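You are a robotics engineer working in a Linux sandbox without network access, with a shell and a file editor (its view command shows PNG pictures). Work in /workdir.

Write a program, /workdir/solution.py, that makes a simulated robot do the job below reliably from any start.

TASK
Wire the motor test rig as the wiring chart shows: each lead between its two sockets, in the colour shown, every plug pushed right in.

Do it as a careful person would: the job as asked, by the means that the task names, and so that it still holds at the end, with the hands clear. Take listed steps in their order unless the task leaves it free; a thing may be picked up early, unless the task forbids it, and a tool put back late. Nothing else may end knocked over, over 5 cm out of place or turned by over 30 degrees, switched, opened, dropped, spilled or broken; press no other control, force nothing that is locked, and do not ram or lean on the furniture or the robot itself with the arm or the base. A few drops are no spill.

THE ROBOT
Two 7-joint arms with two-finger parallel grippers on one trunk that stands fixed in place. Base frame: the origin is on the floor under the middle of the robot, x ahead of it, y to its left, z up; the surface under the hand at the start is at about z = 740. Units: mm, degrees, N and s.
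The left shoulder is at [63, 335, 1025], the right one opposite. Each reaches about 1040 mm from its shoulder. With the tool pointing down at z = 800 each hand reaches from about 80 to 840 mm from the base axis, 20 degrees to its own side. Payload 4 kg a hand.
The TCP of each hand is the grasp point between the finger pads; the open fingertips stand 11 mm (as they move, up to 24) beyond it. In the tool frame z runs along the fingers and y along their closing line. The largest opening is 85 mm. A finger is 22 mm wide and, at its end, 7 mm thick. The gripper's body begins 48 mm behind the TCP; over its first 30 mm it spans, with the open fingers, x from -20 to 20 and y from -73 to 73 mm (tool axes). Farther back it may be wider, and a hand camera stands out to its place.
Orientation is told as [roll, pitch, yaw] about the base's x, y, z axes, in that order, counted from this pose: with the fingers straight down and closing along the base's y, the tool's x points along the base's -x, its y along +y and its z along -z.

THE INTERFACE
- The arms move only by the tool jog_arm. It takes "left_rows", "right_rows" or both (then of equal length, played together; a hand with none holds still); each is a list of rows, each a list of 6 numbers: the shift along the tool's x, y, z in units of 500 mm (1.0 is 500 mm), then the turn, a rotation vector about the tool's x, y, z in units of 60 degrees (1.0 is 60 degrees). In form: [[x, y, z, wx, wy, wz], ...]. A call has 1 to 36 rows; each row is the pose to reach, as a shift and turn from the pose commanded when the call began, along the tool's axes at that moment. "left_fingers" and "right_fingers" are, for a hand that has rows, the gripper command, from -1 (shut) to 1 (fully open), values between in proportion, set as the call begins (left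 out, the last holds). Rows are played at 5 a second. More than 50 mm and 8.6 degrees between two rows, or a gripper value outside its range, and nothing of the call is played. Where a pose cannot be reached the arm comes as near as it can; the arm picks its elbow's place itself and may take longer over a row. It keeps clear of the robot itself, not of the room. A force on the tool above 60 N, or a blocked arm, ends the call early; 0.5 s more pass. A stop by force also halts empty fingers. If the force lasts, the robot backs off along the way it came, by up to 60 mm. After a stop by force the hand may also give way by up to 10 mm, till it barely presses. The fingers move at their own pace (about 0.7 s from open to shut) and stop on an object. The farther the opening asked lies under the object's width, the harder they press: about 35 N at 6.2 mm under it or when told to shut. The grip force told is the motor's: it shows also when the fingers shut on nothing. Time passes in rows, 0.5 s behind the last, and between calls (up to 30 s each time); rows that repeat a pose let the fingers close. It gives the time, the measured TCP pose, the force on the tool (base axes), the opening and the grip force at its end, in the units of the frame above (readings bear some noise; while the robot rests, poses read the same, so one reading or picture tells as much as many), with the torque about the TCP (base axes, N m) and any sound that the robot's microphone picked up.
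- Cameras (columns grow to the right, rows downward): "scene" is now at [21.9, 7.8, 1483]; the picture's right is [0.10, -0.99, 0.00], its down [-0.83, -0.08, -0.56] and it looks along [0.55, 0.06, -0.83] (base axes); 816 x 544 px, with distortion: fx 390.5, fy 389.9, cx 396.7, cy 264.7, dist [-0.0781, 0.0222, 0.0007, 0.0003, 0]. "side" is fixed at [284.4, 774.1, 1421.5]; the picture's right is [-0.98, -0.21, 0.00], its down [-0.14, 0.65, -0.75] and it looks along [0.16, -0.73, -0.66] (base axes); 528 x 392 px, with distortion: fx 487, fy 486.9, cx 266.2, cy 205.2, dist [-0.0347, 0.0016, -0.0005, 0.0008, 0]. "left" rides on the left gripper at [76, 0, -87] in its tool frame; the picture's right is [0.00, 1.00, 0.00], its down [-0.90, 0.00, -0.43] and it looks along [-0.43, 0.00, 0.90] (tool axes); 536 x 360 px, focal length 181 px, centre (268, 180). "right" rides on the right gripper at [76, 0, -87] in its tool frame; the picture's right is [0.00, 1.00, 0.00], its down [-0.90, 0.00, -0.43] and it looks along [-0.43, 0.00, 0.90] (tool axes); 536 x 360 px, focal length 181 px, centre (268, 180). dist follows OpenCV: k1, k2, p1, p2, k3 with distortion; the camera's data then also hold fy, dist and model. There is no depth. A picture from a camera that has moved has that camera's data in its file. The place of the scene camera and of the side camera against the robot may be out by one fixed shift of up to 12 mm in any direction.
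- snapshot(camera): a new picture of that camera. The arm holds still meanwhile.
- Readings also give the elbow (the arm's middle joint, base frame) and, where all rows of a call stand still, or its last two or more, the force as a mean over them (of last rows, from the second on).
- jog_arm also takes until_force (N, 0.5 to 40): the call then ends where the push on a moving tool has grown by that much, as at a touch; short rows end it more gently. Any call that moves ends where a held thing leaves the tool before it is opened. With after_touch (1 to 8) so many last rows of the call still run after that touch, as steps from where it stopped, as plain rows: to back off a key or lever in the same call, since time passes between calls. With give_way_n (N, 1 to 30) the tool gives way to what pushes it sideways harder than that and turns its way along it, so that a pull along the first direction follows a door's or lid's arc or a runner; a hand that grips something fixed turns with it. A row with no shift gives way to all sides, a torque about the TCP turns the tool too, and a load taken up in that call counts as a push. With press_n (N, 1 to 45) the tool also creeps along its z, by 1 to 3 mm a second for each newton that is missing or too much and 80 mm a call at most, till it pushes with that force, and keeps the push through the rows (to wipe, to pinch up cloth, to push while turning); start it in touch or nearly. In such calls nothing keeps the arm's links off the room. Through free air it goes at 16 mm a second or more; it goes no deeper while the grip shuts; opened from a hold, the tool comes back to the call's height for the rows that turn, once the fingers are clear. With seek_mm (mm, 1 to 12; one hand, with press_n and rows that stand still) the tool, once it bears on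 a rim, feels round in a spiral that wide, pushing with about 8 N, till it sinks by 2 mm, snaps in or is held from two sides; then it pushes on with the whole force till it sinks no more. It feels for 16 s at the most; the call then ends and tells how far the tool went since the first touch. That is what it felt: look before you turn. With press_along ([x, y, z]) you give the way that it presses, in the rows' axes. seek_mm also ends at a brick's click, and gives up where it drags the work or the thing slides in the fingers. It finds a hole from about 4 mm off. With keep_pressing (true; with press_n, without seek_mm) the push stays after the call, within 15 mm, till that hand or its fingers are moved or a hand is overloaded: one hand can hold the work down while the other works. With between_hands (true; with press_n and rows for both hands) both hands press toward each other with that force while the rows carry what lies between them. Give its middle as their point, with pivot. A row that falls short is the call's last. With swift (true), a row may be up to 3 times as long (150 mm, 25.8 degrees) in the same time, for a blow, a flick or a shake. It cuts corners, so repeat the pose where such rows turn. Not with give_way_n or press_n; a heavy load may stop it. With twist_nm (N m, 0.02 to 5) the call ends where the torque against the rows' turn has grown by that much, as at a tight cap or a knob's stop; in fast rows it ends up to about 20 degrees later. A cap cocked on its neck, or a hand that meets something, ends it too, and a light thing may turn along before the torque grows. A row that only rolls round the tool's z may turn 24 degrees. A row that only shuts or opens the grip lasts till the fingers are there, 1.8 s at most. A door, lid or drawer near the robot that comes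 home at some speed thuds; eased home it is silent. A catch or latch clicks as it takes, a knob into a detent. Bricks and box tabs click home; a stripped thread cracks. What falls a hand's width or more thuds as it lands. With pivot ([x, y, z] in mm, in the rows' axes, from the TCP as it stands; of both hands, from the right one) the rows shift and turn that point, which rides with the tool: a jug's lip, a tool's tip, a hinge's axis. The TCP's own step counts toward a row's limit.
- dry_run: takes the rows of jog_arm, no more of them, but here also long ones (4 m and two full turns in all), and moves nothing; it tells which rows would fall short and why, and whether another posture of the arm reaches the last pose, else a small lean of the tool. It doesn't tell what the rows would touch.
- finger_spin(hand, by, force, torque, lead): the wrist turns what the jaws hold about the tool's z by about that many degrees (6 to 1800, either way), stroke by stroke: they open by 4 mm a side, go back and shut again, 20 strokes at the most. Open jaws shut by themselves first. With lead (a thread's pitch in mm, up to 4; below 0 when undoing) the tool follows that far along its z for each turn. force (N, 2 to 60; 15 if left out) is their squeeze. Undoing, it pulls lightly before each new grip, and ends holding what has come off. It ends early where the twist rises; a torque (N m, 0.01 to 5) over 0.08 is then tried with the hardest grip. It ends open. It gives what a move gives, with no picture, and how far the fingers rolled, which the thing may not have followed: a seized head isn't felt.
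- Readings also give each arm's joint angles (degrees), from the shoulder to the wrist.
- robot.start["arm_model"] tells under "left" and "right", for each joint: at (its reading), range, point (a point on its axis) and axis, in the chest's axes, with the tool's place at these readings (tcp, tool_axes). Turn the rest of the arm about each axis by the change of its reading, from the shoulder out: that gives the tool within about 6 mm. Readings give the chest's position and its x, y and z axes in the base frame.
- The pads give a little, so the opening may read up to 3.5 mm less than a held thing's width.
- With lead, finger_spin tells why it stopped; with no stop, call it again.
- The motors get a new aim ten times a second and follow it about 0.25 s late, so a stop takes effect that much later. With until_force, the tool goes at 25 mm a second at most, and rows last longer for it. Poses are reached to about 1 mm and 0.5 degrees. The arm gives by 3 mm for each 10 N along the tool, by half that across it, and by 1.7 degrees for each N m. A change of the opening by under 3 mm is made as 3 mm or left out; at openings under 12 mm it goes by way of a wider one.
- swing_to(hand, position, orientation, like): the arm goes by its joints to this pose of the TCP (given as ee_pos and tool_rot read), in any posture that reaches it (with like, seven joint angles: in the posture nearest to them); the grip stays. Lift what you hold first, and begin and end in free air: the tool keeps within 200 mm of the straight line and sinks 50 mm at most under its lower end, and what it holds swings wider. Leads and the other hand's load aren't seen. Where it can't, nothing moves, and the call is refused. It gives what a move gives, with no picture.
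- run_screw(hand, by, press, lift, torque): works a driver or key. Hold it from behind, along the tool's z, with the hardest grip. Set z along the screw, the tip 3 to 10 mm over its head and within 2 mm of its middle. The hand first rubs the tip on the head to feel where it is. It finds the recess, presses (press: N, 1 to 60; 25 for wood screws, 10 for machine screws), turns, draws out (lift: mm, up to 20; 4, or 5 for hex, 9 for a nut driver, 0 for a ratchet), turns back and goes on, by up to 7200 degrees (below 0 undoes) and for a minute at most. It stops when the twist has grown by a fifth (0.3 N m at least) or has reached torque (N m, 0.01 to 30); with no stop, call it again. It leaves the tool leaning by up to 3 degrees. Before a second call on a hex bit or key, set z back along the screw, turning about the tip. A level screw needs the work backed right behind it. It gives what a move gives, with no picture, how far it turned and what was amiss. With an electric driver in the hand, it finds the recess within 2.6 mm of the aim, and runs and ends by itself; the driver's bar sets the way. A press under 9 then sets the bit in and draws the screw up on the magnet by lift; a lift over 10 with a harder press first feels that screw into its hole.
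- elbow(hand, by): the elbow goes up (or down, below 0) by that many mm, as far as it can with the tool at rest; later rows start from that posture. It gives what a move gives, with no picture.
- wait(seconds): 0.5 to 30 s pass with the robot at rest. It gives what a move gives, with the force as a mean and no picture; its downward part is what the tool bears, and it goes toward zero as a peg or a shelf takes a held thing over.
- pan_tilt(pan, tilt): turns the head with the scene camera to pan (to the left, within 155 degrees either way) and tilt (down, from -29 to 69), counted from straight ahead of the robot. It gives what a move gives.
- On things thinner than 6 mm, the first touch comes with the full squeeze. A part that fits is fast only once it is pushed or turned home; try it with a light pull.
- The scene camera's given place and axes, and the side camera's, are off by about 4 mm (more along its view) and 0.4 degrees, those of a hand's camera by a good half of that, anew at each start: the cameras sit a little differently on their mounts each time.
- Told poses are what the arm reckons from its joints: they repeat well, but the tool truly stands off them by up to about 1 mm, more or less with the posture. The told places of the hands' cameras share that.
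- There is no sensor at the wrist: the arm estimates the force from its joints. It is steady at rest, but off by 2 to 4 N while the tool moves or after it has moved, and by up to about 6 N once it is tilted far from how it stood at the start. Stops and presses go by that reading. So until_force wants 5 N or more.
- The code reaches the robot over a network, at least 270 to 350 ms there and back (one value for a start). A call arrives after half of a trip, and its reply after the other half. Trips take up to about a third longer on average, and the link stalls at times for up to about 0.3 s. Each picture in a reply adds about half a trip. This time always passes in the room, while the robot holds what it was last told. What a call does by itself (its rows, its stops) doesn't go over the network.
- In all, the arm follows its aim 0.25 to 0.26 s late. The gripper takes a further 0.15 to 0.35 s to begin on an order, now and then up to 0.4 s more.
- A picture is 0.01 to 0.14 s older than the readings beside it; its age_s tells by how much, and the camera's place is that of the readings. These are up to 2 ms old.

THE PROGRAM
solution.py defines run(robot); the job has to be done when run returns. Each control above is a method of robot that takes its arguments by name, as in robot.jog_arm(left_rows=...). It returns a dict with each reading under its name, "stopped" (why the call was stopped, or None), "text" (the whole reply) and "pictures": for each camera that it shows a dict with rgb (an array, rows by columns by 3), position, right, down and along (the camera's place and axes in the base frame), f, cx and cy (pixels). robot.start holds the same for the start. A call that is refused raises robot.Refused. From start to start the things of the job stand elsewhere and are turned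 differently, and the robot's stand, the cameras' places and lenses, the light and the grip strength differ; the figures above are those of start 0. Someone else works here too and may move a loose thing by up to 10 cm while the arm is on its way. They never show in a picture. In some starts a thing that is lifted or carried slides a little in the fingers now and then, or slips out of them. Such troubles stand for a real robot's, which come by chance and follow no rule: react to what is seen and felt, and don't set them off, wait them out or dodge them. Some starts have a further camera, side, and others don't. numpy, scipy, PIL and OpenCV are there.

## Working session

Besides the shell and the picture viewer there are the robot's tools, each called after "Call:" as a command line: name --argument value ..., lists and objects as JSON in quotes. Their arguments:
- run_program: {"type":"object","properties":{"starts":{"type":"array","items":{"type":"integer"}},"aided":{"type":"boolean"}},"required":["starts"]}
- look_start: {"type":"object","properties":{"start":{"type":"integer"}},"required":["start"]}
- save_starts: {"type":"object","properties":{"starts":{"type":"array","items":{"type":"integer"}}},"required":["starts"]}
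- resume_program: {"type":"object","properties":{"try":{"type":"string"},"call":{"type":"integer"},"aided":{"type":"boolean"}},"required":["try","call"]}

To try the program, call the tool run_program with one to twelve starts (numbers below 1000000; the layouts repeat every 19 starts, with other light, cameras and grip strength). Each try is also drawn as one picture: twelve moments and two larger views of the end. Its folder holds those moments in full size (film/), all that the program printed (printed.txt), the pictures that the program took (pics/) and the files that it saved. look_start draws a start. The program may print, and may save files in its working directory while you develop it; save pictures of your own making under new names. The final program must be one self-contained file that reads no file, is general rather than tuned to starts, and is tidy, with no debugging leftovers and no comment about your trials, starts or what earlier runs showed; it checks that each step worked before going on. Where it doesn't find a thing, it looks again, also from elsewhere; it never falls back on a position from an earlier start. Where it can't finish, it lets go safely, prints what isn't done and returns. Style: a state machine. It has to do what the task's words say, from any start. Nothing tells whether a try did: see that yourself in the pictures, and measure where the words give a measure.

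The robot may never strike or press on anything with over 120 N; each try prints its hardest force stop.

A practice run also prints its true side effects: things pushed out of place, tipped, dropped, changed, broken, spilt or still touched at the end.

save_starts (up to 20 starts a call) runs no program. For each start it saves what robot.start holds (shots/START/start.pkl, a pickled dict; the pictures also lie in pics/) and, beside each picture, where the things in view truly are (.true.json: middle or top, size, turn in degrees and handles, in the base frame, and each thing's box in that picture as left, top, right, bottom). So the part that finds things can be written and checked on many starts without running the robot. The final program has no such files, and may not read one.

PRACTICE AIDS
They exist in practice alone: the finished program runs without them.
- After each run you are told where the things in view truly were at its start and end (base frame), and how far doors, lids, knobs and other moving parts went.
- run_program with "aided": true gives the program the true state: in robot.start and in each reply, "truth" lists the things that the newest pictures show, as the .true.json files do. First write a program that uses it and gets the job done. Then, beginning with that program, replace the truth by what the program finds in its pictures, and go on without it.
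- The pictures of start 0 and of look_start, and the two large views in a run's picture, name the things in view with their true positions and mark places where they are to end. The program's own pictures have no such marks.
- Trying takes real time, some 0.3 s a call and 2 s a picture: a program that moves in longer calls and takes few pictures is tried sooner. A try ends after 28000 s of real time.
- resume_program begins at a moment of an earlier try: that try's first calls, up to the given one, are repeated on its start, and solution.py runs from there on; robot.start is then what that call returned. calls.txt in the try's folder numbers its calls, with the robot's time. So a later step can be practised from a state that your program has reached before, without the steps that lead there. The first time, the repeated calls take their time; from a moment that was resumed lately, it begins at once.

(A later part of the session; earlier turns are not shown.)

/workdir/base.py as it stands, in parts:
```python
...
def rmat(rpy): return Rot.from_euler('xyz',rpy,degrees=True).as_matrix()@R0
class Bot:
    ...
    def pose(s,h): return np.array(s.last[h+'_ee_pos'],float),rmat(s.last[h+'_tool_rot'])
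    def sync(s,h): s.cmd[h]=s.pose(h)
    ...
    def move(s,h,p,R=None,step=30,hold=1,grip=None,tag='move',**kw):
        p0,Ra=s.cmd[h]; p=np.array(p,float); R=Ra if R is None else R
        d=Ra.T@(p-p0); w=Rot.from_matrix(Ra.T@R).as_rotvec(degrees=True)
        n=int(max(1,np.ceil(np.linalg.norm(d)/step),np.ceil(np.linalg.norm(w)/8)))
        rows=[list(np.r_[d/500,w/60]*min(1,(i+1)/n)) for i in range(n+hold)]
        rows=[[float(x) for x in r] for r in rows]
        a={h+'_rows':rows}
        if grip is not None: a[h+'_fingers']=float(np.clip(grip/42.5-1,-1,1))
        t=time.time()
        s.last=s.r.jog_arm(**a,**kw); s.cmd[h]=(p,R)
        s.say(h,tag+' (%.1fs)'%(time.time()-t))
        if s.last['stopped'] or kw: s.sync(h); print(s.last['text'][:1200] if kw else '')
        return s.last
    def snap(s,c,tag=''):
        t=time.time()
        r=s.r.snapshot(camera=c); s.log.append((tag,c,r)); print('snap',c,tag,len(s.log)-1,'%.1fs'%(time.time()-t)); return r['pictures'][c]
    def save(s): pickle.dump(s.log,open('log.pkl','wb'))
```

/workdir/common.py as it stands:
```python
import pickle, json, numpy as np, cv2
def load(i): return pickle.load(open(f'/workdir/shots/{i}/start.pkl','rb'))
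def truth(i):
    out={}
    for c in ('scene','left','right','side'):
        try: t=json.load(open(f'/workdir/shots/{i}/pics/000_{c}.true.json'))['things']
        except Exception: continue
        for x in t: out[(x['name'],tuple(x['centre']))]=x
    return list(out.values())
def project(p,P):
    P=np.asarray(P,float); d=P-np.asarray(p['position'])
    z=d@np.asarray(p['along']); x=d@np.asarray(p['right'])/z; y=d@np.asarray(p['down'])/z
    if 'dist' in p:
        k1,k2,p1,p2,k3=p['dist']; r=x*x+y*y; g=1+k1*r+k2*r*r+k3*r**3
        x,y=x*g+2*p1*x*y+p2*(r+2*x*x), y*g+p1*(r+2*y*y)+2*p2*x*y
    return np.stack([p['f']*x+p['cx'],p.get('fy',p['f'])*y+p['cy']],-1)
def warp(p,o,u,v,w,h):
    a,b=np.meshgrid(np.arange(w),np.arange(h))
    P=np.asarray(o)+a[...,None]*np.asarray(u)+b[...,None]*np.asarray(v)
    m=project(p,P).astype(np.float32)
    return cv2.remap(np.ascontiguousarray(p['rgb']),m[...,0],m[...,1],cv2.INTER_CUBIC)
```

```bash
cd /workdir; ls runs/003_start0 runs/003_start0/pics | head -30; head -60 runs/003_start0/printed.txt; head -8 runs/003_start0/calls.txt; python3 -c "
from common import *
L=pickle.load(open('runs/003_start0/log.pkl','rb'))
print(L[0][2].keys()); print(L[0][2]['text'])
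ims=[cv2.resize(L[i][2]['pictures']['left']['rgb'],None,fx=1.8,fy=1.8,interpolation=cv2.INTER_CUBIC) for i in (1,2,12,15)]
cv2.imwrite('v/a.png',np.vstack([np.hstack(ims[:2]),np.hstack(ims[2:])])[...,::-1])
"
```

```text
runs/003_start0:
calls.txt
film
film.png
log.pkl
pics
printed.txt
solution.py

runs/003_start0/pics:
000_left.json
000_left.png
000_right.json
000_right.png
000_scene.json
000_scene.png
000_side.json
000_side.png
004_left.json
004_left.png
006_left.json
006_left.png
008_left.json
008_left.png
011_left.json
011_left.png
013_left.json
013_left.png
016_left.json
016_left.png
move (0.5s) right t 2.1 [450.3, -250.3, 999.9] [0.1, -0.1, -0.1] F [-1.2, 1.4, -1.5] open 85.2 0.2 stop None pics [] [-7, 17, -24, 97, 7, 68, 161]
t: 2.1
left_ee_pos: [552.1, 371.3, 1011.5]
left_tool_rot: [0.1, 0.0, 0.1]
left_wrist_force: [0.3, 0.2, 0.0]
left_ft_torque: [-0.03, 0.02, 0.01]
left_opening: 85.2
left_finger_force: 0.0
left_joint angles: [29.4, 35.8, 61.6, 79.4, -31.2, 82.9, -148.9]
left_elbow: [281.9, 214.9, 1363.0]
right_ee_pos: [450.3, -250.3, 999.9]
right_tool_rot: [0.1, -0.1, -0.1]
right_wrist_force: [-1.2, 1.4, -1.5]
right_ft_torque: [-0.39, -0.03, -0.12]
right_opening: 85.2
right_finger_force: 0.2
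right_joint angles: [-6.8, 16.6, -23.6, 97.3, 7.1, 67.5, 161.3]
right_elbow: [176.0, -349.9, 1429.1]
right joints allow a turn about the tool's z of: [360.0, -70.0]
chest position: [-0.0, -0.0, 1024.7]
chest axes: [[1.0, 0.0, 0.0], [0.0, 1.0, 0.0], [0.0, 0.0, 1.0]]
head pan, tilt: [5.7, 56.1]
move (0.8s) left t 5.3 [599.6, 104.2, 950.0] [0.1, 0.0, 0.1] F [1.1, 0.0, -0.5] open 85.2 0.0 stop None pics [] [49, 52, 63, 64, -45, 87, -176]
snap left  0 0.7s
move (0.4s) left t 7.6 [599.7, 104.4, 859.7] [0.1, 0.0, 0.1] F [1.6, -0.1, 0.0] open 85.2 0.2 stop None pics [] [50, 57, 60, 72, -48, 76, -172]
snap left  1 0.3s
move (0.4s) left t 9.8 [559.2, 159.6, 830.2] [0.0, -0.1, 0.0] F [0.6, -0.7, -0.6] open 85.2 0.1 stop None pics [] [51, 54, 60, 88, -50, 67, -161]
snap left  2 0.3s
move (0.5s) left t 12.2 [559.3, 49.4, 830.1] [0.1, 0.0, 0.0] F [0.1, 1.0, 0.6] open 85.2 0.1 stop None pics [] [57, 58, 59, 77, -50, 72, -176]
snap left  3 0.6s
move (0.5s) left t 14.9 [639.6, 160.3, 829.8] [0.0, 0.0, 0.1] F [-0.4, -0.2, 1.3] open 85.2 0.1 stop None pics [] [41, 61, 58, 69, -50, 75, -166]
snap left  4 0.4s
move (0.5s) left t 17.7 [639.5, 49.9, 830.1] [0.2, 0.0, 0.0] F [1.0, 0.4, 0.3] open 85.2 0.0 stop None pics [] [50, 72, 78, 57, -69, 90, -176]
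snap left  5 0.6s
move (0.6s) left t 20.5 [499.4, 159.2, 829.8] [0.0, -0.1, 0.0] F [1.0, -1.0, -0.5] open 85.2 0.1 stop None pics [] [64, 64, 83, 101, -65, 79, -147]
snap left  6 0.3s
move (0.5s) left t 22.9 [500.0, 49.3, 830.1] [0.1, 0.0, 0.0] F [-0.1, 0.4, -0.1] open 85.2 0.1 stop None pics [] [71, 67, 82, 90, -67, 83, -164]
snap left  7 0.6s
move (0.6s) left t 25.8 [529.4, 105.1, 850.5] [0.0, -0.4, -45.1] F [1.6, -1.0, -0.1] open 85.2 0.0 stop None pics [] [63, 61, 77, 89, -60, 79, -115]
snap left  8 0.4s
move (0.6s) left t 28.6 [530.1, 105.2, 849.9] [0.0, 0.0, -90.1] F [0.6, -0.1, -0.6] open 85.2 0.1 stop None pics [] [61, 56, 69, 88, -54, 74, -74]
snap left  9 0.6s
move (1.3s) left t 33.6 [529.3, 104.6, 850.1] [-0.1, 0.0, 23.6] F [1.6, 0.6, 0.6] open 85.2 0.1 stop None pics [] [62, 85, 110, 89, -85, 110, -175]
snap left  10 0.4s
move (0.5s) left t 35.2 [529.4, 104.6, 850.3] [-0.1, 0.0, 23.6] F [1.6, 0.6, 0.6] open 85.2 0.0 stop None pics [] [62, 85, 110, 89, -85, 110, -175]
snap left  11 0.3s
move (1.0s) left t 39.3 [628.7, 316.5, 850.1] [0.0, 0.1, -66.5] F [0.9, -1.5, -0.4] open 30.4 0.1 stop None pics [] [36, 73, 91, 77, -74, 95, -71]
snap left  12 0.6s
move (0.4s) left t 41.3 [628.6, 316.2, 815.3] [0.0, 0.2, -66.5] F [0.6, -1.5, 0.5] open 30.4 0.2 stop None pics [] [36, 76, 89, 79, -76, 92, -70]
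snap left  13 0.4s
move (0.4s) left t 43.1 [628.5, 315.8, 794.8] [0.0, 0.1, -66.5] F [0.1, 0.2, 2.5] open 30.4 0.1 stop None pics [] [36, 78, 88, 80, -77, 90, -70]
snap left  14 0.3s
move (0.7s) left t 46.2 [628.5, 315.9, 795.0] [0.0, 0.2, -66.5] F [0.2, 0.2, 2.5] open 0.0 25.0 stop None pics [] [36, 78, 88, 80, -77, 90, -70]
snap left  15 0.6s
move (0.4s) left t 48.1 [628.3, 315.9, 798.1] [0.0, 0.1, -66.5] F [0.9, -1.2, -0.6] open 0.0 25.6 stop None pics [] [36, 77, 88, 80, -77, 90, -70]
snap left  16 0.3s
move (0.4s) left t 49.9 [628.1, 316.2, 801.9] [0.0, 0.1, -66.5] F [1.2, -0.5, -1.5] open 0.0 25.8 stop None pics [] [36, 77, 88, 80, -77, 90, -70]
snap left  17 0.3s
move (0.4s) left t 51.9 [627.9, 316.2, 810.1] [0.0, 0.1, -66.5] F [0.6, -0.3, -0.8] open 0.0 25.4 stop None pics [] [36, 76, 88, 80, -76, 91, -70]
snap left  18 0.6s
1 2.1 s jog_arm
2 5.3 s jog_arm
3 5.7 s snapshot
4 7.6 s jog_arm
5 8.0 s snapshot
6 9.8 s jog_arm
7 10.2 s snapshot
8 12.2 s jog_arm
dict_keys(['stopped', 'text', 'taken', 'truth', 'pictures'])
taken
```

View /workdir/v/a.png

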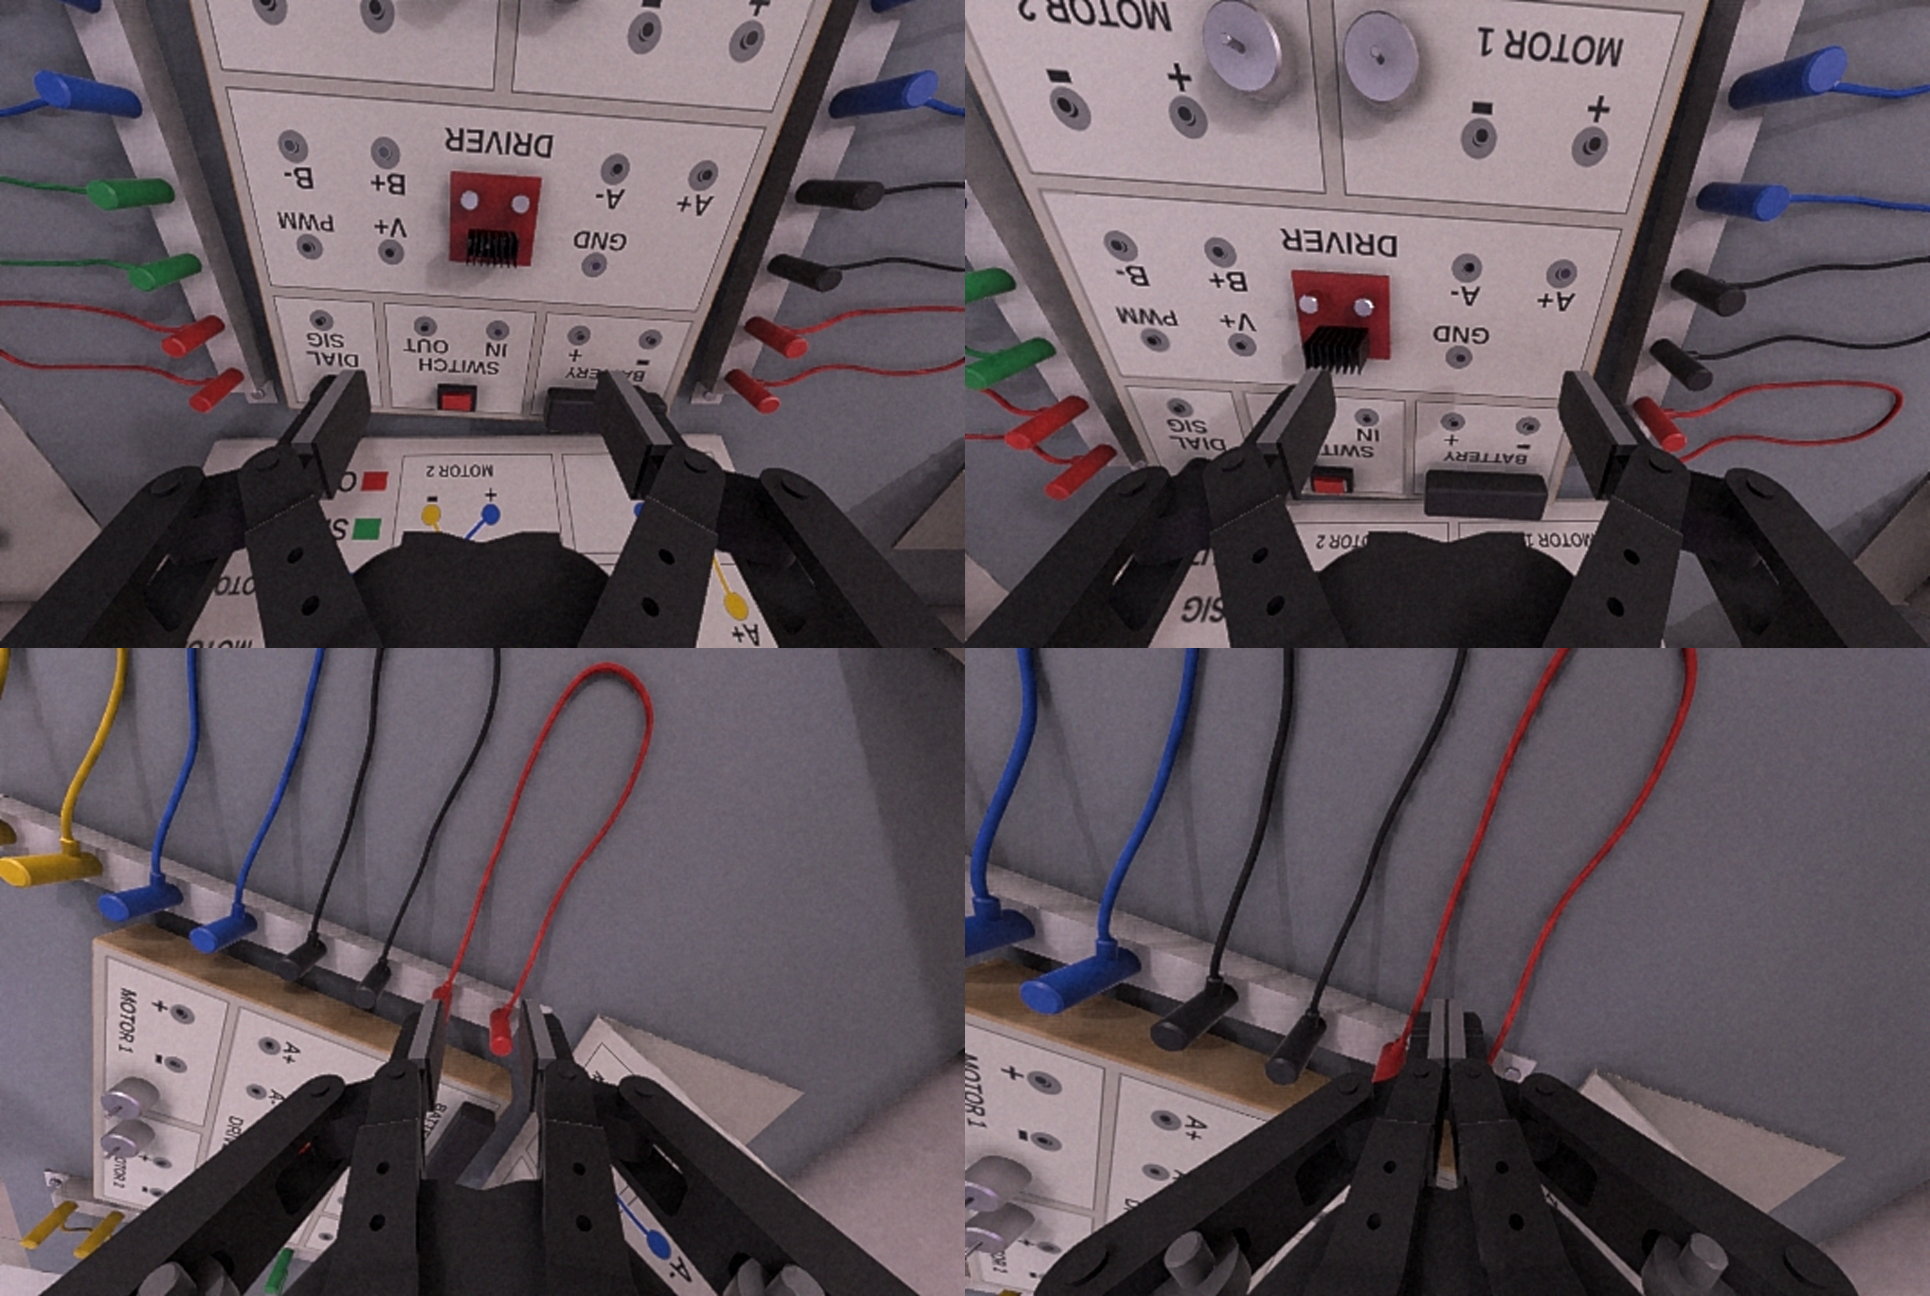

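```bash
cd /workdir; cat > t1.py <<'E'
from common import *
L=pickle.load(open('runs/003_start0/log.pkl','rb'))
P=[l[2]['pictures'][l[1]] for l in L]
for z in range(764,782,2):
    a=[cv2.cvtColor(warp(P[i],[600,200,z],[0,-1,0],[-1,0,0],200,110),cv2.COLOR_RGB2GRAY).astype(float) for i in (1,2,3,4,5)]
    print(z,np.mean([np.corrcoef(a[i].ravel(),a[j].ravel())[0,1] for i in range(5) for j in range(i)]))
cv2.imwrite('v/a.png',np.hstack([warp(P[i],[690,255,772],[0,-1/3,0],[-1/3,0,0],900,900) for i in (1,7)])[...,::-1])
E
python3 t1.py
```

```text
764 0.36490072410396746
766 0.37930644392257407
768 0.39685864655695763
770 0.4441913189410359
772 0.5188232763321788
774 0.4723619440759741
776 0.4029306758077566
778 0.3769298117554031
780 0.3571220252745007
```

View /workdir/v/a.png

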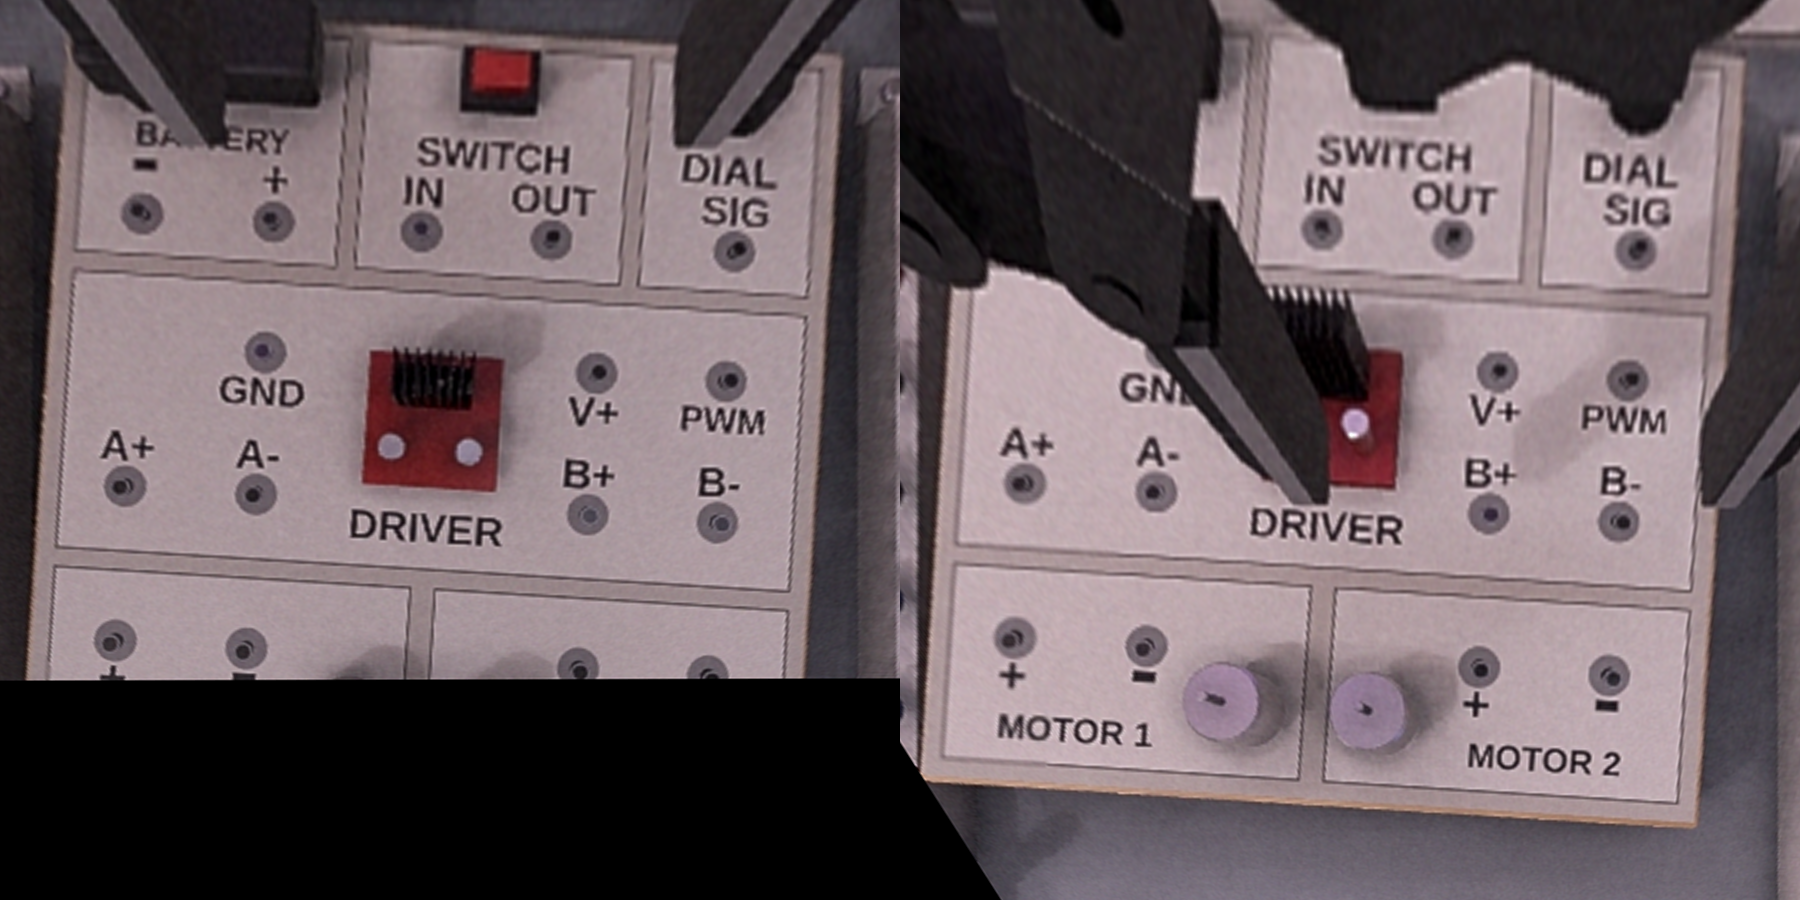

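```bash
cd /workdir; cat > t1.py <<'E'
from common import *
from scipy.optimize import least_squares
from scipy.spatial.transform import Rotation as Rot
from scipy import ndimage as ni
L=pickle.load(open('runs/003_start0/log.pkl','rb'))
P=[l[2]['pictures'][l[1]] for l in L][:12]
px=[(142,214),(273,221),(421,231),(551,240),(734,251),(265,352),(597,373),(726,381),(125,485),(256,494),(587,515),(717,523),(116,639),(246,648),(579,668),(709,677)]
S=np.array([[690-v/3,255-u/3,772] for u,v in px])
ang=np.linspace(0,2*np.pi,36,endpoint=False); U=np.stack([np.cos(ang),np.sin(ang),0*ang],1)
def ring(p,c):
    g=cv2.cvtColor(p['rgb'],cv2.COLOR_RGB2GRAY).astype(np.float32)
    c=c.copy(); rs=np.arange(4.5,9.6,0.25)
    for it in range(4):
        m=project(p,c+U[:,None]*rs[None,:,None])
        if m.min()<1 or m[...,0].max()>534 or m[...,1].max()>358: return None
        v=ni.map_coordinates(g,[m[...,1],m[...,0]],order=3)
        d=np.diff(v,axis=1); k=d.argmax(1); rr=(rs[1:]+rs[:-1])/2
        w=np.clip(d-0.5*d.max(1,keepdims=True),0,None)*(abs(np.arange(d.shape[1])-k[:,None])<=4); r=(w*rr).sum(1)/(w.sum(1)+1e-9)
        A=np.c_[U[:,:2],np.ones(36)]; ok=np.ones(36,bool)
        for _ in range(3):
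            x=np.linalg.lstsq(A[ok],r[ok],rcond=None)[0]; e=r-A@x; ok=abs(e)<max(0.25,2.5*np.median(abs(e)))
        c[:2]+=x[:2]
    if (abs(e)<0.35).sum()<28 or abs(x[2]-7)>0.6: return None
    return project(p,c),x[2]
obs=[]
for i,p in enumerate(P):
    for k in range(16):
        r=ring(p,S[k])
        if r: obs.append((i,k,r[0],r[1]))
print(len(obs),np.mean([o[3] for o in obs]))
def corr(p,d):
    A=np.stack([p['right'],p['down'],p['along']],1); q=dict(p); q['position']=p['position']+A@d[:3]
    A=A@Rot.from_rotvec(d[3:6],degrees=True).as_matrix(); q['right'],q['down'],q['along']=A.T
    return q
def res(x):
    Q=[corr(p,x[:6]) for p in P]; 
    for i,q in enumerate(Q): q['position']=q['position']+x[39+3*i:42+3*i]
    s=np.c_[x[7:39].reshape(16,2),np.full(16,x[6])]
    return np.r_[np.concatenate([project(Q[i],s[k])-m for i,k,m,_ in obs])/0.1,x[:3]/2,x[3:6]/.3,x[39:]/0.3]
r=least_squares(res,np.r_[np.zeros(6),772,S[:,:2].ravel(),np.zeros(3*len(P))],loss='soft_l1'); x=r.x
print(x[:7].round(2),np.std(r.fun[:2*len(obs)])*.1); print(x[39:].reshape(-1,3).round(2))
s=x[7:39].reshape(16,2); d=s[11]-s[8]+s[15]-s[12]+s[4]-s[0]; d/=np.linalg.norm(d); n=np.array([-d[1],d[0]])
o=(s[8]+s[11])/2; print(o,np.degrees(np.arctan2(n[1],n[0]))); print(np.c_[(s-o)@d,(s-o)@n].round(2))
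E
python3 t1.py
```

```text
163 6.9045427794367145
[ 9.5000e-01  8.1000e-01  3.0000e-01 -1.3000e-01 -1.9000e-01 -1.6000e-01
  7.7263e+02] 0.05119646818027197
[[-0.05  0.11  0.1 ]
 [-0.06 -0.22 -0.  ]
 [-0.19 -0.08  0.25]
 [ 0.19 -0.28 -0.1 ]
 [-0.12 -0.08  0.24]
 [ 0.16 -0.03  0.17]
 [ 0.06  0.   -0.08]
 [-0.06  0.06 -0.08]
 [ 0.02 -0.03 -0.06]
 [ 0.09  0.07 -0.05]
 [-0.03  0.27 -0.18]
 [ 0.01  0.21 -0.12]]
[523.1758587 114.467533 ] -3.4993774508188613
[[-98.51  90.65]
 [-55.05  90.62]
 [ -5.78  90.61]
 [ 37.56  90.6 ]
 [ 98.66  90.61]
 [-55.07  47.17]
 [ 55.27  47.17]
 [ 98.59  47.16]
 [-98.51   0.  ]
 [-55.07   0.  ]
 [ 55.21   0.  ]
 [ 98.51  -0.  ]
 [-98.5  -51.3 ]
 [-55.09 -51.3 ]
 [ 55.17 -51.26]
 [ 98.44 -51.26]]
```

```bash
cd /workdir; python3 - <<'E'
s=open('base.py').read()
s=s.replace("""        if s.last['stopped'] or kw: s.sync(h); print(s.last['text'][:1200] if kw else '')
""","""        q,Q=s.pose(h)
        if s.last['stopped'] or kw or np.linalg.norm(q-p)>3 or Rot.from_matrix(Q.T@R).magnitude()>0.03:
            s.sync(h); print('   resync',[l for l in s.last['text'].split('\\n') if not l.startswith(('left_','right_','chest','head','t:'))])
""")
s=s.replace("s.log.append((tag,c,r))","s.log.append((tag,c,r,s.last))")
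open('base.py','w').write(s)
E
cat base.py > solution.py; cat >> solution.py <<'E'
def run(robot):
    b=Bot(robot); h='left'
    b.move('right',[450,-250,1000])
    a=np.radians(-3.5); n=np.array([np.cos(a),np.sin(a)]); d=np.array([n[1],-n[0]])
    S=lambda u,v: np.array([523.18,114.47])+u*d+v*n
    for k,(px,s,mode) in enumerate([(416,S(-98.5,0),0),(376,S(-98.5,-51.3),1),(496,S(-55.1,0),2),(456,S(-55.1,-51.3),3)]):
        b.move(h,[px,280,840],rmat([0,0,0]),grip=28); b.snap(h,'above')
        b.move(h,[px,280,795]); b.snap(h,'around')
        b.move(h,[px,280,795],grip=0,hold=0); b.snap(h,'gripped')
        for z in ((797,800,805,810,815) if k==0 else ()):
            b.move(h,[px,280,z],step=3)
        b.move(h,[px,280,850],step=10); b.snap(h,'lifted')
        off=np.array([[0,0],[1.5,0],[0,3],[3,0]][mode])
        s=s+off
        b.move(h,[*s,850]); b.snap(h,'over')
        b.move(h,[*s,828]); b.snap(h,'near')
        if k==0:
            b.snap('side'); 
            for z in np.arange(825,801,-2): b.move(h,[*s,z],hold=2)
        elif k<3:
            b.move(h,[*s,800],step=2,until_force=20)
        else:
            b.move(h,[*s,800],step=2,until_force=5)
        b.snap(h,'touch')
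        b.move(h,b.cmd[h][0],hold=2,press_n=25,**({'seek_mm':5} if k>1 else {})); b.snap(h,'pressed')
        b.move(h,b.cmd[h][0],hold=0,grip=26); b.snap(h,'open')
        b.move(h,[*s,860]); b.snap(h,'done'); b.snap('scene'); b.snap('side')
    b.save()
E
```

```text
(no output)
```

Call:
run_program --starts '[0]' --aided true

```text
start 0: the program ran to its end; ended at 137 s after 106 calls; force stops 0; side effects: none; picture: runs/004_start0/film.png
truly, at the start (base frame, mm): yellow lead middle [396.0, 383.0, 748.0]; yellow plug middle [376.0, 280.0, 766.0], turned 90.0 degrees; yellow plug middle [416.0, 280.0, 766.0], turned 90.0 degrees; blue lead middle [476.0, 382.0, 748.0]; blue plug middle [456.0, 280.0, 766.0], turned 90.0 degrees; blue plug middle [496.0, 280.0, 766.0], turned 90.0 degrees; black lead middle [556.0, 383.0, 748.0]; black plug middle [536.0, 280.0, 766.0], turned 90.0 degrees; black plug middle [576.0, 280.0, 766.0], turned 90.0 degrees; red lead middle [636.0, 383.0, 748.0]; red plug middle [616.0, 280.0, 766.0], turned 90.0 degrees; red plug middle [656.0, 280.0, 766.0], turned 90.0 degrees; yellow lead middle [396.0, -173.0, 748.0]; yellow plug middle [376.0, -70.0, 766.0], turned -90.0 degrees; yellow plug middle [416.0, -70.0, 766.0], turned -90.0 degrees; blue lead middle [476.0, -173.0, 748.0]
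truly, at the end (base frame, mm): yellow lead middle [517.0, 311.0, 763.0]; yellow plug middle [506.0, 206.0, 781.0], turned 62.0 degrees; yellow plug middle [528.0, 213.0, 783.0], turned 90.0 degrees; blue lead middle [486.0, 273.0, 768.0]; blue plug middle [473.0, 173.0, 783.0], turned 104.0 degrees; blue plug middle [525.0, 169.0, 783.0], turned 93.0 degrees; black lead middle [557.0, 383.0, 748.0]; black plug middle [536.0, 280.0, 766.0], turned 87.0 degrees; black plug middle [576.0, 280.0, 766.0], turned 90.0 degrees; red lead middle [636.0, 383.0, 748.0]; red plug middle [616.0, 280.0, 766.0], turned 90.0 degrees; red plug middle [656.0, 280.0, 766.0], turned 90.0 degrees; yellow lead middle [396.0, -173.0, 748.0]; yellow plug middle [376.0, -70.0, 766.0], turned -90.0 degrees; yellow plug middle [416.0, -70.0, 766.0], turned -90.0 degrees; blue lead middle [476.0, -173.0, 748.0]
[0.7, -1.8, 0.6] open 26.4 0.1 stop None pics [] [43, 38, 54, 114, -40, 50, -147]
snap left above 37 0.3s
move (0.8s) left t 110.3 [456.1, 279.8, 794.4] [-0.2, 0.3, 0.2] F [1.5, 0.3, 0.5] open 26.4 0.1 stop None pics [] [40, 42, 49, 116, -47, 44, -142]
snap left around 38 0.4s
move (0.9s) left t 112.3 [456.2, 279.8, 794.8] [-0.2, 0.3, 0.2] F [1.7, 0.2, 0.9] open 12.7 34.7 stop None pics [] [40, 42, 49, 116, -47, 44, -142]
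snap left gripped 39 0.6s
move (2.7s) left t 115.2 [456.1, 280.0, 849.9] [-0.2, 0.3, 0.2] F [1.0, -1.5, -1.7] open 12.7 35.0 stop None pics [] [44, 37, 55, 113, -39, 52, -148]
snap left lifted 40 0.5s
move (2.3s) left t 117.7 [478.7, 172.3, 849.6] [-0.2, 0.3, 0.2] F [0.9, 0.9, -0.2] open 12.7 34.8 stop None pics [] [55, 42, 54, 104, -40, 57, -163]
snap left over 41 0.7s
move (1.3s) left t 119.5 [478.7, 173.0, 827.7] [-0.2, 0.3, 0.2] F [1.8, 0.6, 1.5] open 12.7 34.7 stop None pics [] [54, 44, 52, 105, -43, 54, -162]
snap left near 42 0.8s
move (1.4s) left t 121.8 [478.6, 173.0, 825.7] [-0.2, 0.3, 0.2] F [1.5, 1.1, 0.8] open 12.7 35.3 stop stopped in row 4 (left hand): the force on the tool changed by as much as was asked; the commanded pose now lies on the row's line, as far along as the tool got pics [] [53, 44, 52, 105, -43, 54, -162]
   resync ["left joints allow a turn about the tool's z of: [360.0, -30.0]", "stopped in row 4 (left hand): the force on the tool changed by as much as was asked; the commanded pose now lies on the row's line, as far along as the tool got"]
snap left touch 43 0.5s
move (10.3s) left t 130.9 [474.1, 173.0, 810.3] [-0.6, 1.5, 0.2] F [1.8, -2.0, 1.3] open 12.7 34.5 stop stopped in row 3 (left hand): it sank and bears again, or is held from two sides; the commanded pose is now the measured one pics [] [52, 45, 51, 106, -44, 53, -160]
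   resync ["left joints allow a turn about the tool's z of: [360.0, -30.0]", 'the left tool went since the first touch: [-4.7, 0.4, -15.2]', 'heard: snap', 'stopped in row 3 (left hand): it sank and bears again, or is held from two sides; the commanded pose is now the measured one']
snap left pressed 44 0.8s
move (1.5s) left t 133.2 [474.1, 173.1, 810.3] [-0.6, 1.5, 0.2] F [1.0, -1.6, 1.8] open 25.7 0.1 stop None pics [] [52, 45, 51, 106, -44, 53, -160]
snap left open 45 0.4s
move (0.8s) left t 135.3 [478.4, 173.3, 860.1] [-0.7, 1.3, 0.2] F [0.6, 0.4, -1.5] open 25.7 0.1 stop None pics [] [54, 41, 54, 102, -39, 59, -164]
snap left done 46 0.4s
snap scene  47 0.8s
snap side  48 0.5s
```

```bash
cd /workdir; grep -v '^snap' runs/004_start0/printed.txt | sed -e 's/pics \[\].*//' -e "s/\"left joints allow[^\"]*\",//" | cut -c1-200 | head -85; python3 -c "
from common import *
L=pickle.load(open('runs/004_start0/log.pkl','rb'))
print([(i,l[0],l[1]) for i,l in enumerate(L)])
ims=[cv2.resize(L[i][2]['pictures']['left']['rgb'][140:280,168:368],None,fx=2.4,fy=2.4,interpolation=cv2.INTER_CUBIC) for i in (0,1,2,3,5,7,8,9,18,19,20,21,30,31,32,33)]
cv2.imwrite('v/a.png',np.vstack([np.hstack(ims[k*4:k*4+4]) for k in range(4)])[...,::-1])
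"
```

```text
move (0.5s) right t 2.1 [450.3, -250.4, 999.9] [0.1, 0.0, -0.1] F [-1.6, 2.1, -1.3] open 85.2 0.2 stop None 
move (0.6s) left t 4.8 [415.7, 279.9, 840.1] [0.0, 0.0, 0.0] F [1.4, -0.5, 0.6] open 28.5 0.0 stop None 
move (0.6s) left t 6.8 [415.6, 280.4, 795.4] [0.0, 0.0, 0.1] F [1.3, -0.1, 1.1] open 28.5 0.0 stop None 
move (0.6s) left t 9.1 [415.7, 280.4, 795.4] [0.0, 0.0, 0.1] F [1.1, 0.0, 1.2] open 12.7 35.1 stop None 
move (0.7s) left t 11.0 [415.9, 279.7, 797.0] [0.0, 0.0, 0.1] F [0.9, 0.8, 0.5] open 12.7 34.2 stop None 
move (1.0s) left t 12.3 [415.8, 279.7, 800.0] [0.0, 0.0, 0.0] F [0.9, -0.3, -1.5] open 12.7 34.2 stop None 
move (0.8s) left t 13.8 [415.5, 279.9, 804.7] [0.0, 0.0, 0.1] F [1.1, -1.1, -2.6] open 12.7 34.4 stop None 
move (0.7s) left t 15.2 [415.2, 280.0, 810.2] [-0.1, 0.0, 0.1] F [0.5, 0.2, -1.7] open 12.7 34.8 stop None 
move (0.8s) left t 16.7 [415.5, 279.7, 815.0] [0.0, 0.0, 0.1] F [1.1, -0.1, -1.5] open 12.7 35.1 stop None 
move (1.4s) left t 18.6 [415.3, 280.1, 850.3] [0.0, 0.0, 0.1] F [1.3, -0.6, -2.4] open 12.7 34.5 stop None 
move (1.9s) left t 21.3 [528.9, 212.5, 850.1] [0.0, 0.0, 0.1] F [-0.2, -1.0, -0.1] open 12.7 34.8 stop None 
move (1.2s) left t 23.2 [528.9, 213.2, 828.2] [0.0, 0.0, 0.0] F [-0.3, 0.2, 1.1] open 12.7 34.9 stop None 
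move (1.0s) left t 25.9 [529.1, 212.0, 826.3] [0.0, -0.1, 0.1] F [0.2, -0.7, 3.5] open 12.7 35.4 stop None 
move (0.9s) left t 27.4 [528.9, 212.2, 826.1] [0.0, 0.0, 0.1] F [-1.1, -0.3, 8.3] open 12.7 35.2 stop None 
   resync ["left joints allow a turn about the tool's z of: [360.0, -30.0]"]
move (0.8s) left t 28.9 [529.0, 212.4, 826.0] [-0.3, 0.0, 0.0] F [-3.3, -0.6, 18.1] open 12.7 34.8 stop None 
   resync ["left joints allow a turn about the tool's z of: [360.0, -30.0]"]
move (1.5s) left t 30.3 [531.1, 213.7, 818.7] [-0.2, -0.3, 0.1] F [-1.4, 0.3, 16.3] open 12.7 34.4 stop None 
move (0.8s) left t 31.8 [531.1, 213.6, 818.7] [-0.2, -0.4, 0.1] F [-1.5, 0.8, 18.4] open 12.7 34.5 stop None 
move (0.8s) left t 33.2 [531.1, 213.7, 818.5] [-0.2, -0.4, 0.2] F [-2.5, 0.9, 22.2] open 12.7 34.6 stop None 
   resync ["left joints allow a turn about the tool's z of: [360.0, -30.0]"]
move (1.1s) left t 34.7 [530.9, 213.8, 817.8] [-0.2, -0.8, 0.2] F [-1.1, 1.0, 30.3] open 12.7 35.3 stop None 
   resync ["left joints allow a turn about the tool's z of: [360.0, -30.0]"]
move (1.6s) left t 36.2 [528.8, 213.4, 805.4] [0.0, -0.6, 0.2] F [-0.3, 1.7, 22.6] open 12.7 34.4 stop None 
   resync [ 'heard: snap']
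move (1.4s) left t 37.7 [528.8, 213.3, 805.4] [0.2, -0.6, 0.2] F [2.0, 2.4, 14.7] open 12.7 34.9 stop None 
   resync ["left joints allow a turn about the tool's z of: [360.0, -30.0]"]
move (1.3s) left t 39.1 [528.8, 213.3, 805.4] [0.2, -0.6, 0.2] F [2.6, 2.4, 12.7] open 12.7 35.2 stop None 
move (1.3s) left t 40.6 [528.8, 213.3, 805.4] [0.2, -0.6, 0.2] F [2.0, 2.5, 14.6] open 12.7 35.2 stop None 
move (1.6s) left t 42.1 [528.8, 213.3, 805.4] [0.2, -0.6, 0.2] F [0.9, 2.7, 18.7] open 12.7 34.3 stop None 
move (1.6s) left t 44.1 [528.8, 213.3, 805.4] [0.1, -0.6, 0.2] F [-0.8, 2.9, 24.8] open 12.7 35.2 stop None 
   resync ["left joints allow a turn about the tool's z of: [360.0, -30.0]"]
move (2.2s) left t 47.0 [528.8, 213.1, 805.9] [0.1, -0.6, 0.3] F [1.2, -2.5, 0.8] open 26.7 0.0 stop None 
move (1.2s) left t 49.0 [526.8, 210.3, 847.6] [0.0, -0.2, -0.2] F [1.5, 0.3, 0.3] open 26.4 0.0 stop None 
   resync ["left joints allow a turn about the tool's z of: [360.0, -30.0]"]
move (0.6s) left t 53.0 [375.9, 279.3, 841.1] [-0.3, 0.2, 0.2] F [0.8, -0.4, -1.2] open 26.4 0.0 stop None 
move (0.7s) left t 55.0 [376.4, 278.9, 795.6] [-0.2, 0.3, 0.3] F [1.8, -0.7, 0.0] open 26.4 0.1 stop None 
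move (1.0s) left t 57.5 [376.4, 279.1, 795.8] [-0.1, 0.2, 0.2] F [1.8, 0.4, 0.1] open 12.7 34.6 stop None 
move (2.1s) left t 60.4 [376.8, 279.5, 850.4] [-0.2, 0.2, 0.2] F [1.5, 0.0, -0.4] open 12.7 34.9 stop None 
move (2.2s) left t 63.1 [480.3, 216.1, 850.2] [-0.2, 0.2, 0.3] F [0.4, 0.9, 0.5] open 12.7 34.9 stop None 
move (1.5s) left t 65.0 [479.9, 216.0, 828.4] [-0.2, 0.3, 0.3] F [1.4, -0.4, 0.7] open 12.7 34.3 stop None 
move (2.0s) left t 67.8 [480.5, 215.5, 826.7] [-0.2, 0.3, 0.2] F [2.1, -1.0, 0.2] open 12.7 34.6 stop stopped in row 7 (left hand): the force on the tool changed by as much as was asked; the commanded
   resync [ "stopped in row 7 (left hand): the force on the tool changed by as much as was asked; the commanded pose now lies on the row's line, as far along as the tool got"]
move (1.4s) left t 69.9 [482.4, 215.4, 826.3] [-0.4, 0.0, 0.3] F [-1.2, 0.6, 23.0] open 12.7 34.5 stop None 
   resync ["left joints allow a turn about the tool's z of: [360.0, -40.0]"]
move (1.4s) left t 72.5 [482.5, 215.2, 826.3] [-0.4, 0.0, 0.2] F [-0.1, 0.2, -0.1] open 25.7 0.0 stop None 
move (0.5s) left t 74.5 [477.7, 216.0, 848.6] [0.1, 0.0, 0.2] F [0.8, -0.7, -1.4] open 25.7 0.1 stop None 
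   resync ["left joints allow a turn about the tool's z of: [360.0, -40.0]"]
move (0.4s) left t 77.9 [495.3, 280.8, 840.3] [0.0, 0.2, -0.2] F [0.7, -2.1, -0.6] open 28.5 0.0 stop None 
move (0.7s) left t 79.9 [495.6, 280.0, 794.9] [0.0, 0.2, -0.3] F [0.2, -0.4, 0.2] open 28.5 0.1 stop None 
move (1.6s) left t 82.1 [495.5, 279.8, 794.8] [0.0, 0.2, 0.2] F [0.1, -0.4, 0.7] open 12.7 34.9 stop None 
move (1.9s) left t 84.9 [495.2, 279.8, 850.4] [0.0, 0.1, 0.2] F [1.1, -0.9, -1.8] open 12.7 34.8 stop None 
move (1.8s) left t 87.4 [526.0, 171.9, 850.3] [-0.2, 0.1, -0.2] F [0.8, 1.6, -0.6] open 12.7 34.5 stop None 
move (1.5s) left t 89.2 [525.4, 173.0, 827.8] [-0.2, 0.1, -0.1] F [0.5, -0.9, 1.2] open 12.7 35.0 stop None 
move (1.7s) left t 92.1 [525.8, 172.7, 825.7] [-0.2, 0.1, -0.1] F [1.7, 0.1, 2.3] open 12.7 34.8 stop stopped in row 8 (left hand): the force on the tool changed by as much as was asked; the commanded
   resync [ "stopped in row 8 (left hand): the force on the tool changed by as much as was asked; the commanded pose now lies on the row's line, as far along as the tool got"]
move (8.3s) left t 99.9 [524.7, 169.4, 810.6] [0.4, -0.7, -0.2] F [0.4, -0.7, 2.3] open 12.7 35.0 stop stopped in row 3 (left hand): it sank and bears again, or is held from two sides; the commanded p
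   resync [ 'the left tool went since the first touch: [-0.9, -3.6, -15.2]', 'heard: snap', 'stopped in row 3 (left hand): it sank and bears again, or is held from two sides; the commanded pose is now
move (2.1s) left t 102.0 [524.7, 169.0, 810.7] [0.3, -0.7, -0.2] F [0.7, -1.0, 1.1] open 26.4 0.1 stop None 
move (1.8s) left t 104.3 [526.9, 172.4, 859.6] [0.4, -0.7, -0.2] F [-0.3, -0.8, 0.3] open 26.4 0.0 stop None 
move (0.6s) left t 108.2 [456.0, 280.3, 839.0] [-0.2, 0.3, 0.2] F [0.7, -1.8, 0.6] open 26.4 0.1 stop None 
move (0.8s) left t 110.3 [456.1, 279.8, 794.4] [-0.2, 0.3, 0.2] F [1.5, 0.3, 0.5] open 26.4 0.1 stop None 
move (0.9s) left t 112.3 [456.2, 279.8, 794.8] [-0.2, 0.3, 0.2] F [1.7, 0.2, 0.9] open 12.7 34.7 stop None 
move (2.7s) left t 115.2 [456.1, 280.0, 849.9] [-0.2, 0.3, 0.2] F [1.0, -1.5, -1.7] open 12.7 35.0 stop None 
move (2.3s) left t 117.7 [478.7, 172.3, 849.6] [-0.2, 0.3, 0.2] F [0.9, 0.9, -0.2] open 12.7 34.8 stop None 
move (1.3s) left t 119.5 [478.7, 173.0, 827.7] [-0.2, 0.3, 0.2] F [1.8, 0.6, 1.5] open 12.7 34.7 stop None 
move (1.4s) left t 121.8 [478.6, 173.0, 825.7] [-0.2, 0.3, 0.2] F [1.5, 1.1, 0.8] open 12.7 35.3 stop stopped in row 4 (left hand): the force on the tool changed by as much as was asked; the commanded
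   resync [ "stopped in row 4 (left hand): the force on the tool changed by as much as was asked; the commanded pose now lies on the row's line, as far along as the tool got"]
move (10.3s) left t 130.9 [474.1, 173.0, 810.3] [-0.6, 1.5, 0.2] F [1.8, -2.0, 1.3] open 12.7 34.5 stop stopped in row 3 (left hand): it sank and bears again, or is held from two sides; the commanded 
   resync [ 'the left tool went since the first touch: [-4.7, 0.4, -15.2]', 'heard: snap', 'stopped in row 3 (left hand): it sank and bears again, or is held from two sides; the commanded pose is now 
move (1.5s) left t 133.2 [474.1, 173.1, 810.3] [-0.6, 1.5, 0.2] F [1.0, -1.6, 1.8] open 25.7 0.1 stop None 
move (0.8s) left t 135.3 [478.4, 173.3, 860.1] [-0.7, 1.3, 0.2] F [0.6, 0.4, -1.5] open 25.7 0.1 stop None 
[(0, 'above', 'left'), (1, 'around', 'left'), (2, 'gripped', 'left'), (3, 'lifted', 'left'), (4, 'over', 'left'), (5, 'near', 'left'), (6, '', 'side'), (7, 'touch', 'left'), (8, 'pressed', 'left'), (9, 'open', 'left'), (10, 'done', 'left'), (11, '', 'scene'), (12, '', 'side'), (13, 'above', 'left'), (14, 'around', 'left'), (15, 'gripped', 'left'), (16, 'lifted', 'left'), (17, 'over', 'left'), (18, 'near', 'left'), (19, 'touch', 'left'), (20, 'pressed', 'left'), (21, 'open', 'left'), (22, 'done', 'left'), (23, '', 'scene'), (24, '', 'side'), (25, 'above', 'left'), (26, 'around', 'left'), (27, 'gripped', 'left'), (28, 'lifted', 'left'), (29, 'over', 'left'), (30, 'near', 'left'), (31, 'touch', 'left'), (32, 'pressed', 'left'), (33, 'open', 'left'), (34, 'done', 'left'), (35, '', 'scene'), (36, '', 'side'), (37, 'above', 'left'), (38, 'around', 'left'), (39, 'gripped', 'left'), (40, 'lifted', 'left'), (41, 'over', 'left'), (42, 'near', 'left'), (43, 'touch', 'left'), (44, 'pressed', 'left'), (45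, 'open', 'left'), (46, 'done', 'left'), (47, '', 'scene'), (48, '', 'side')]
```

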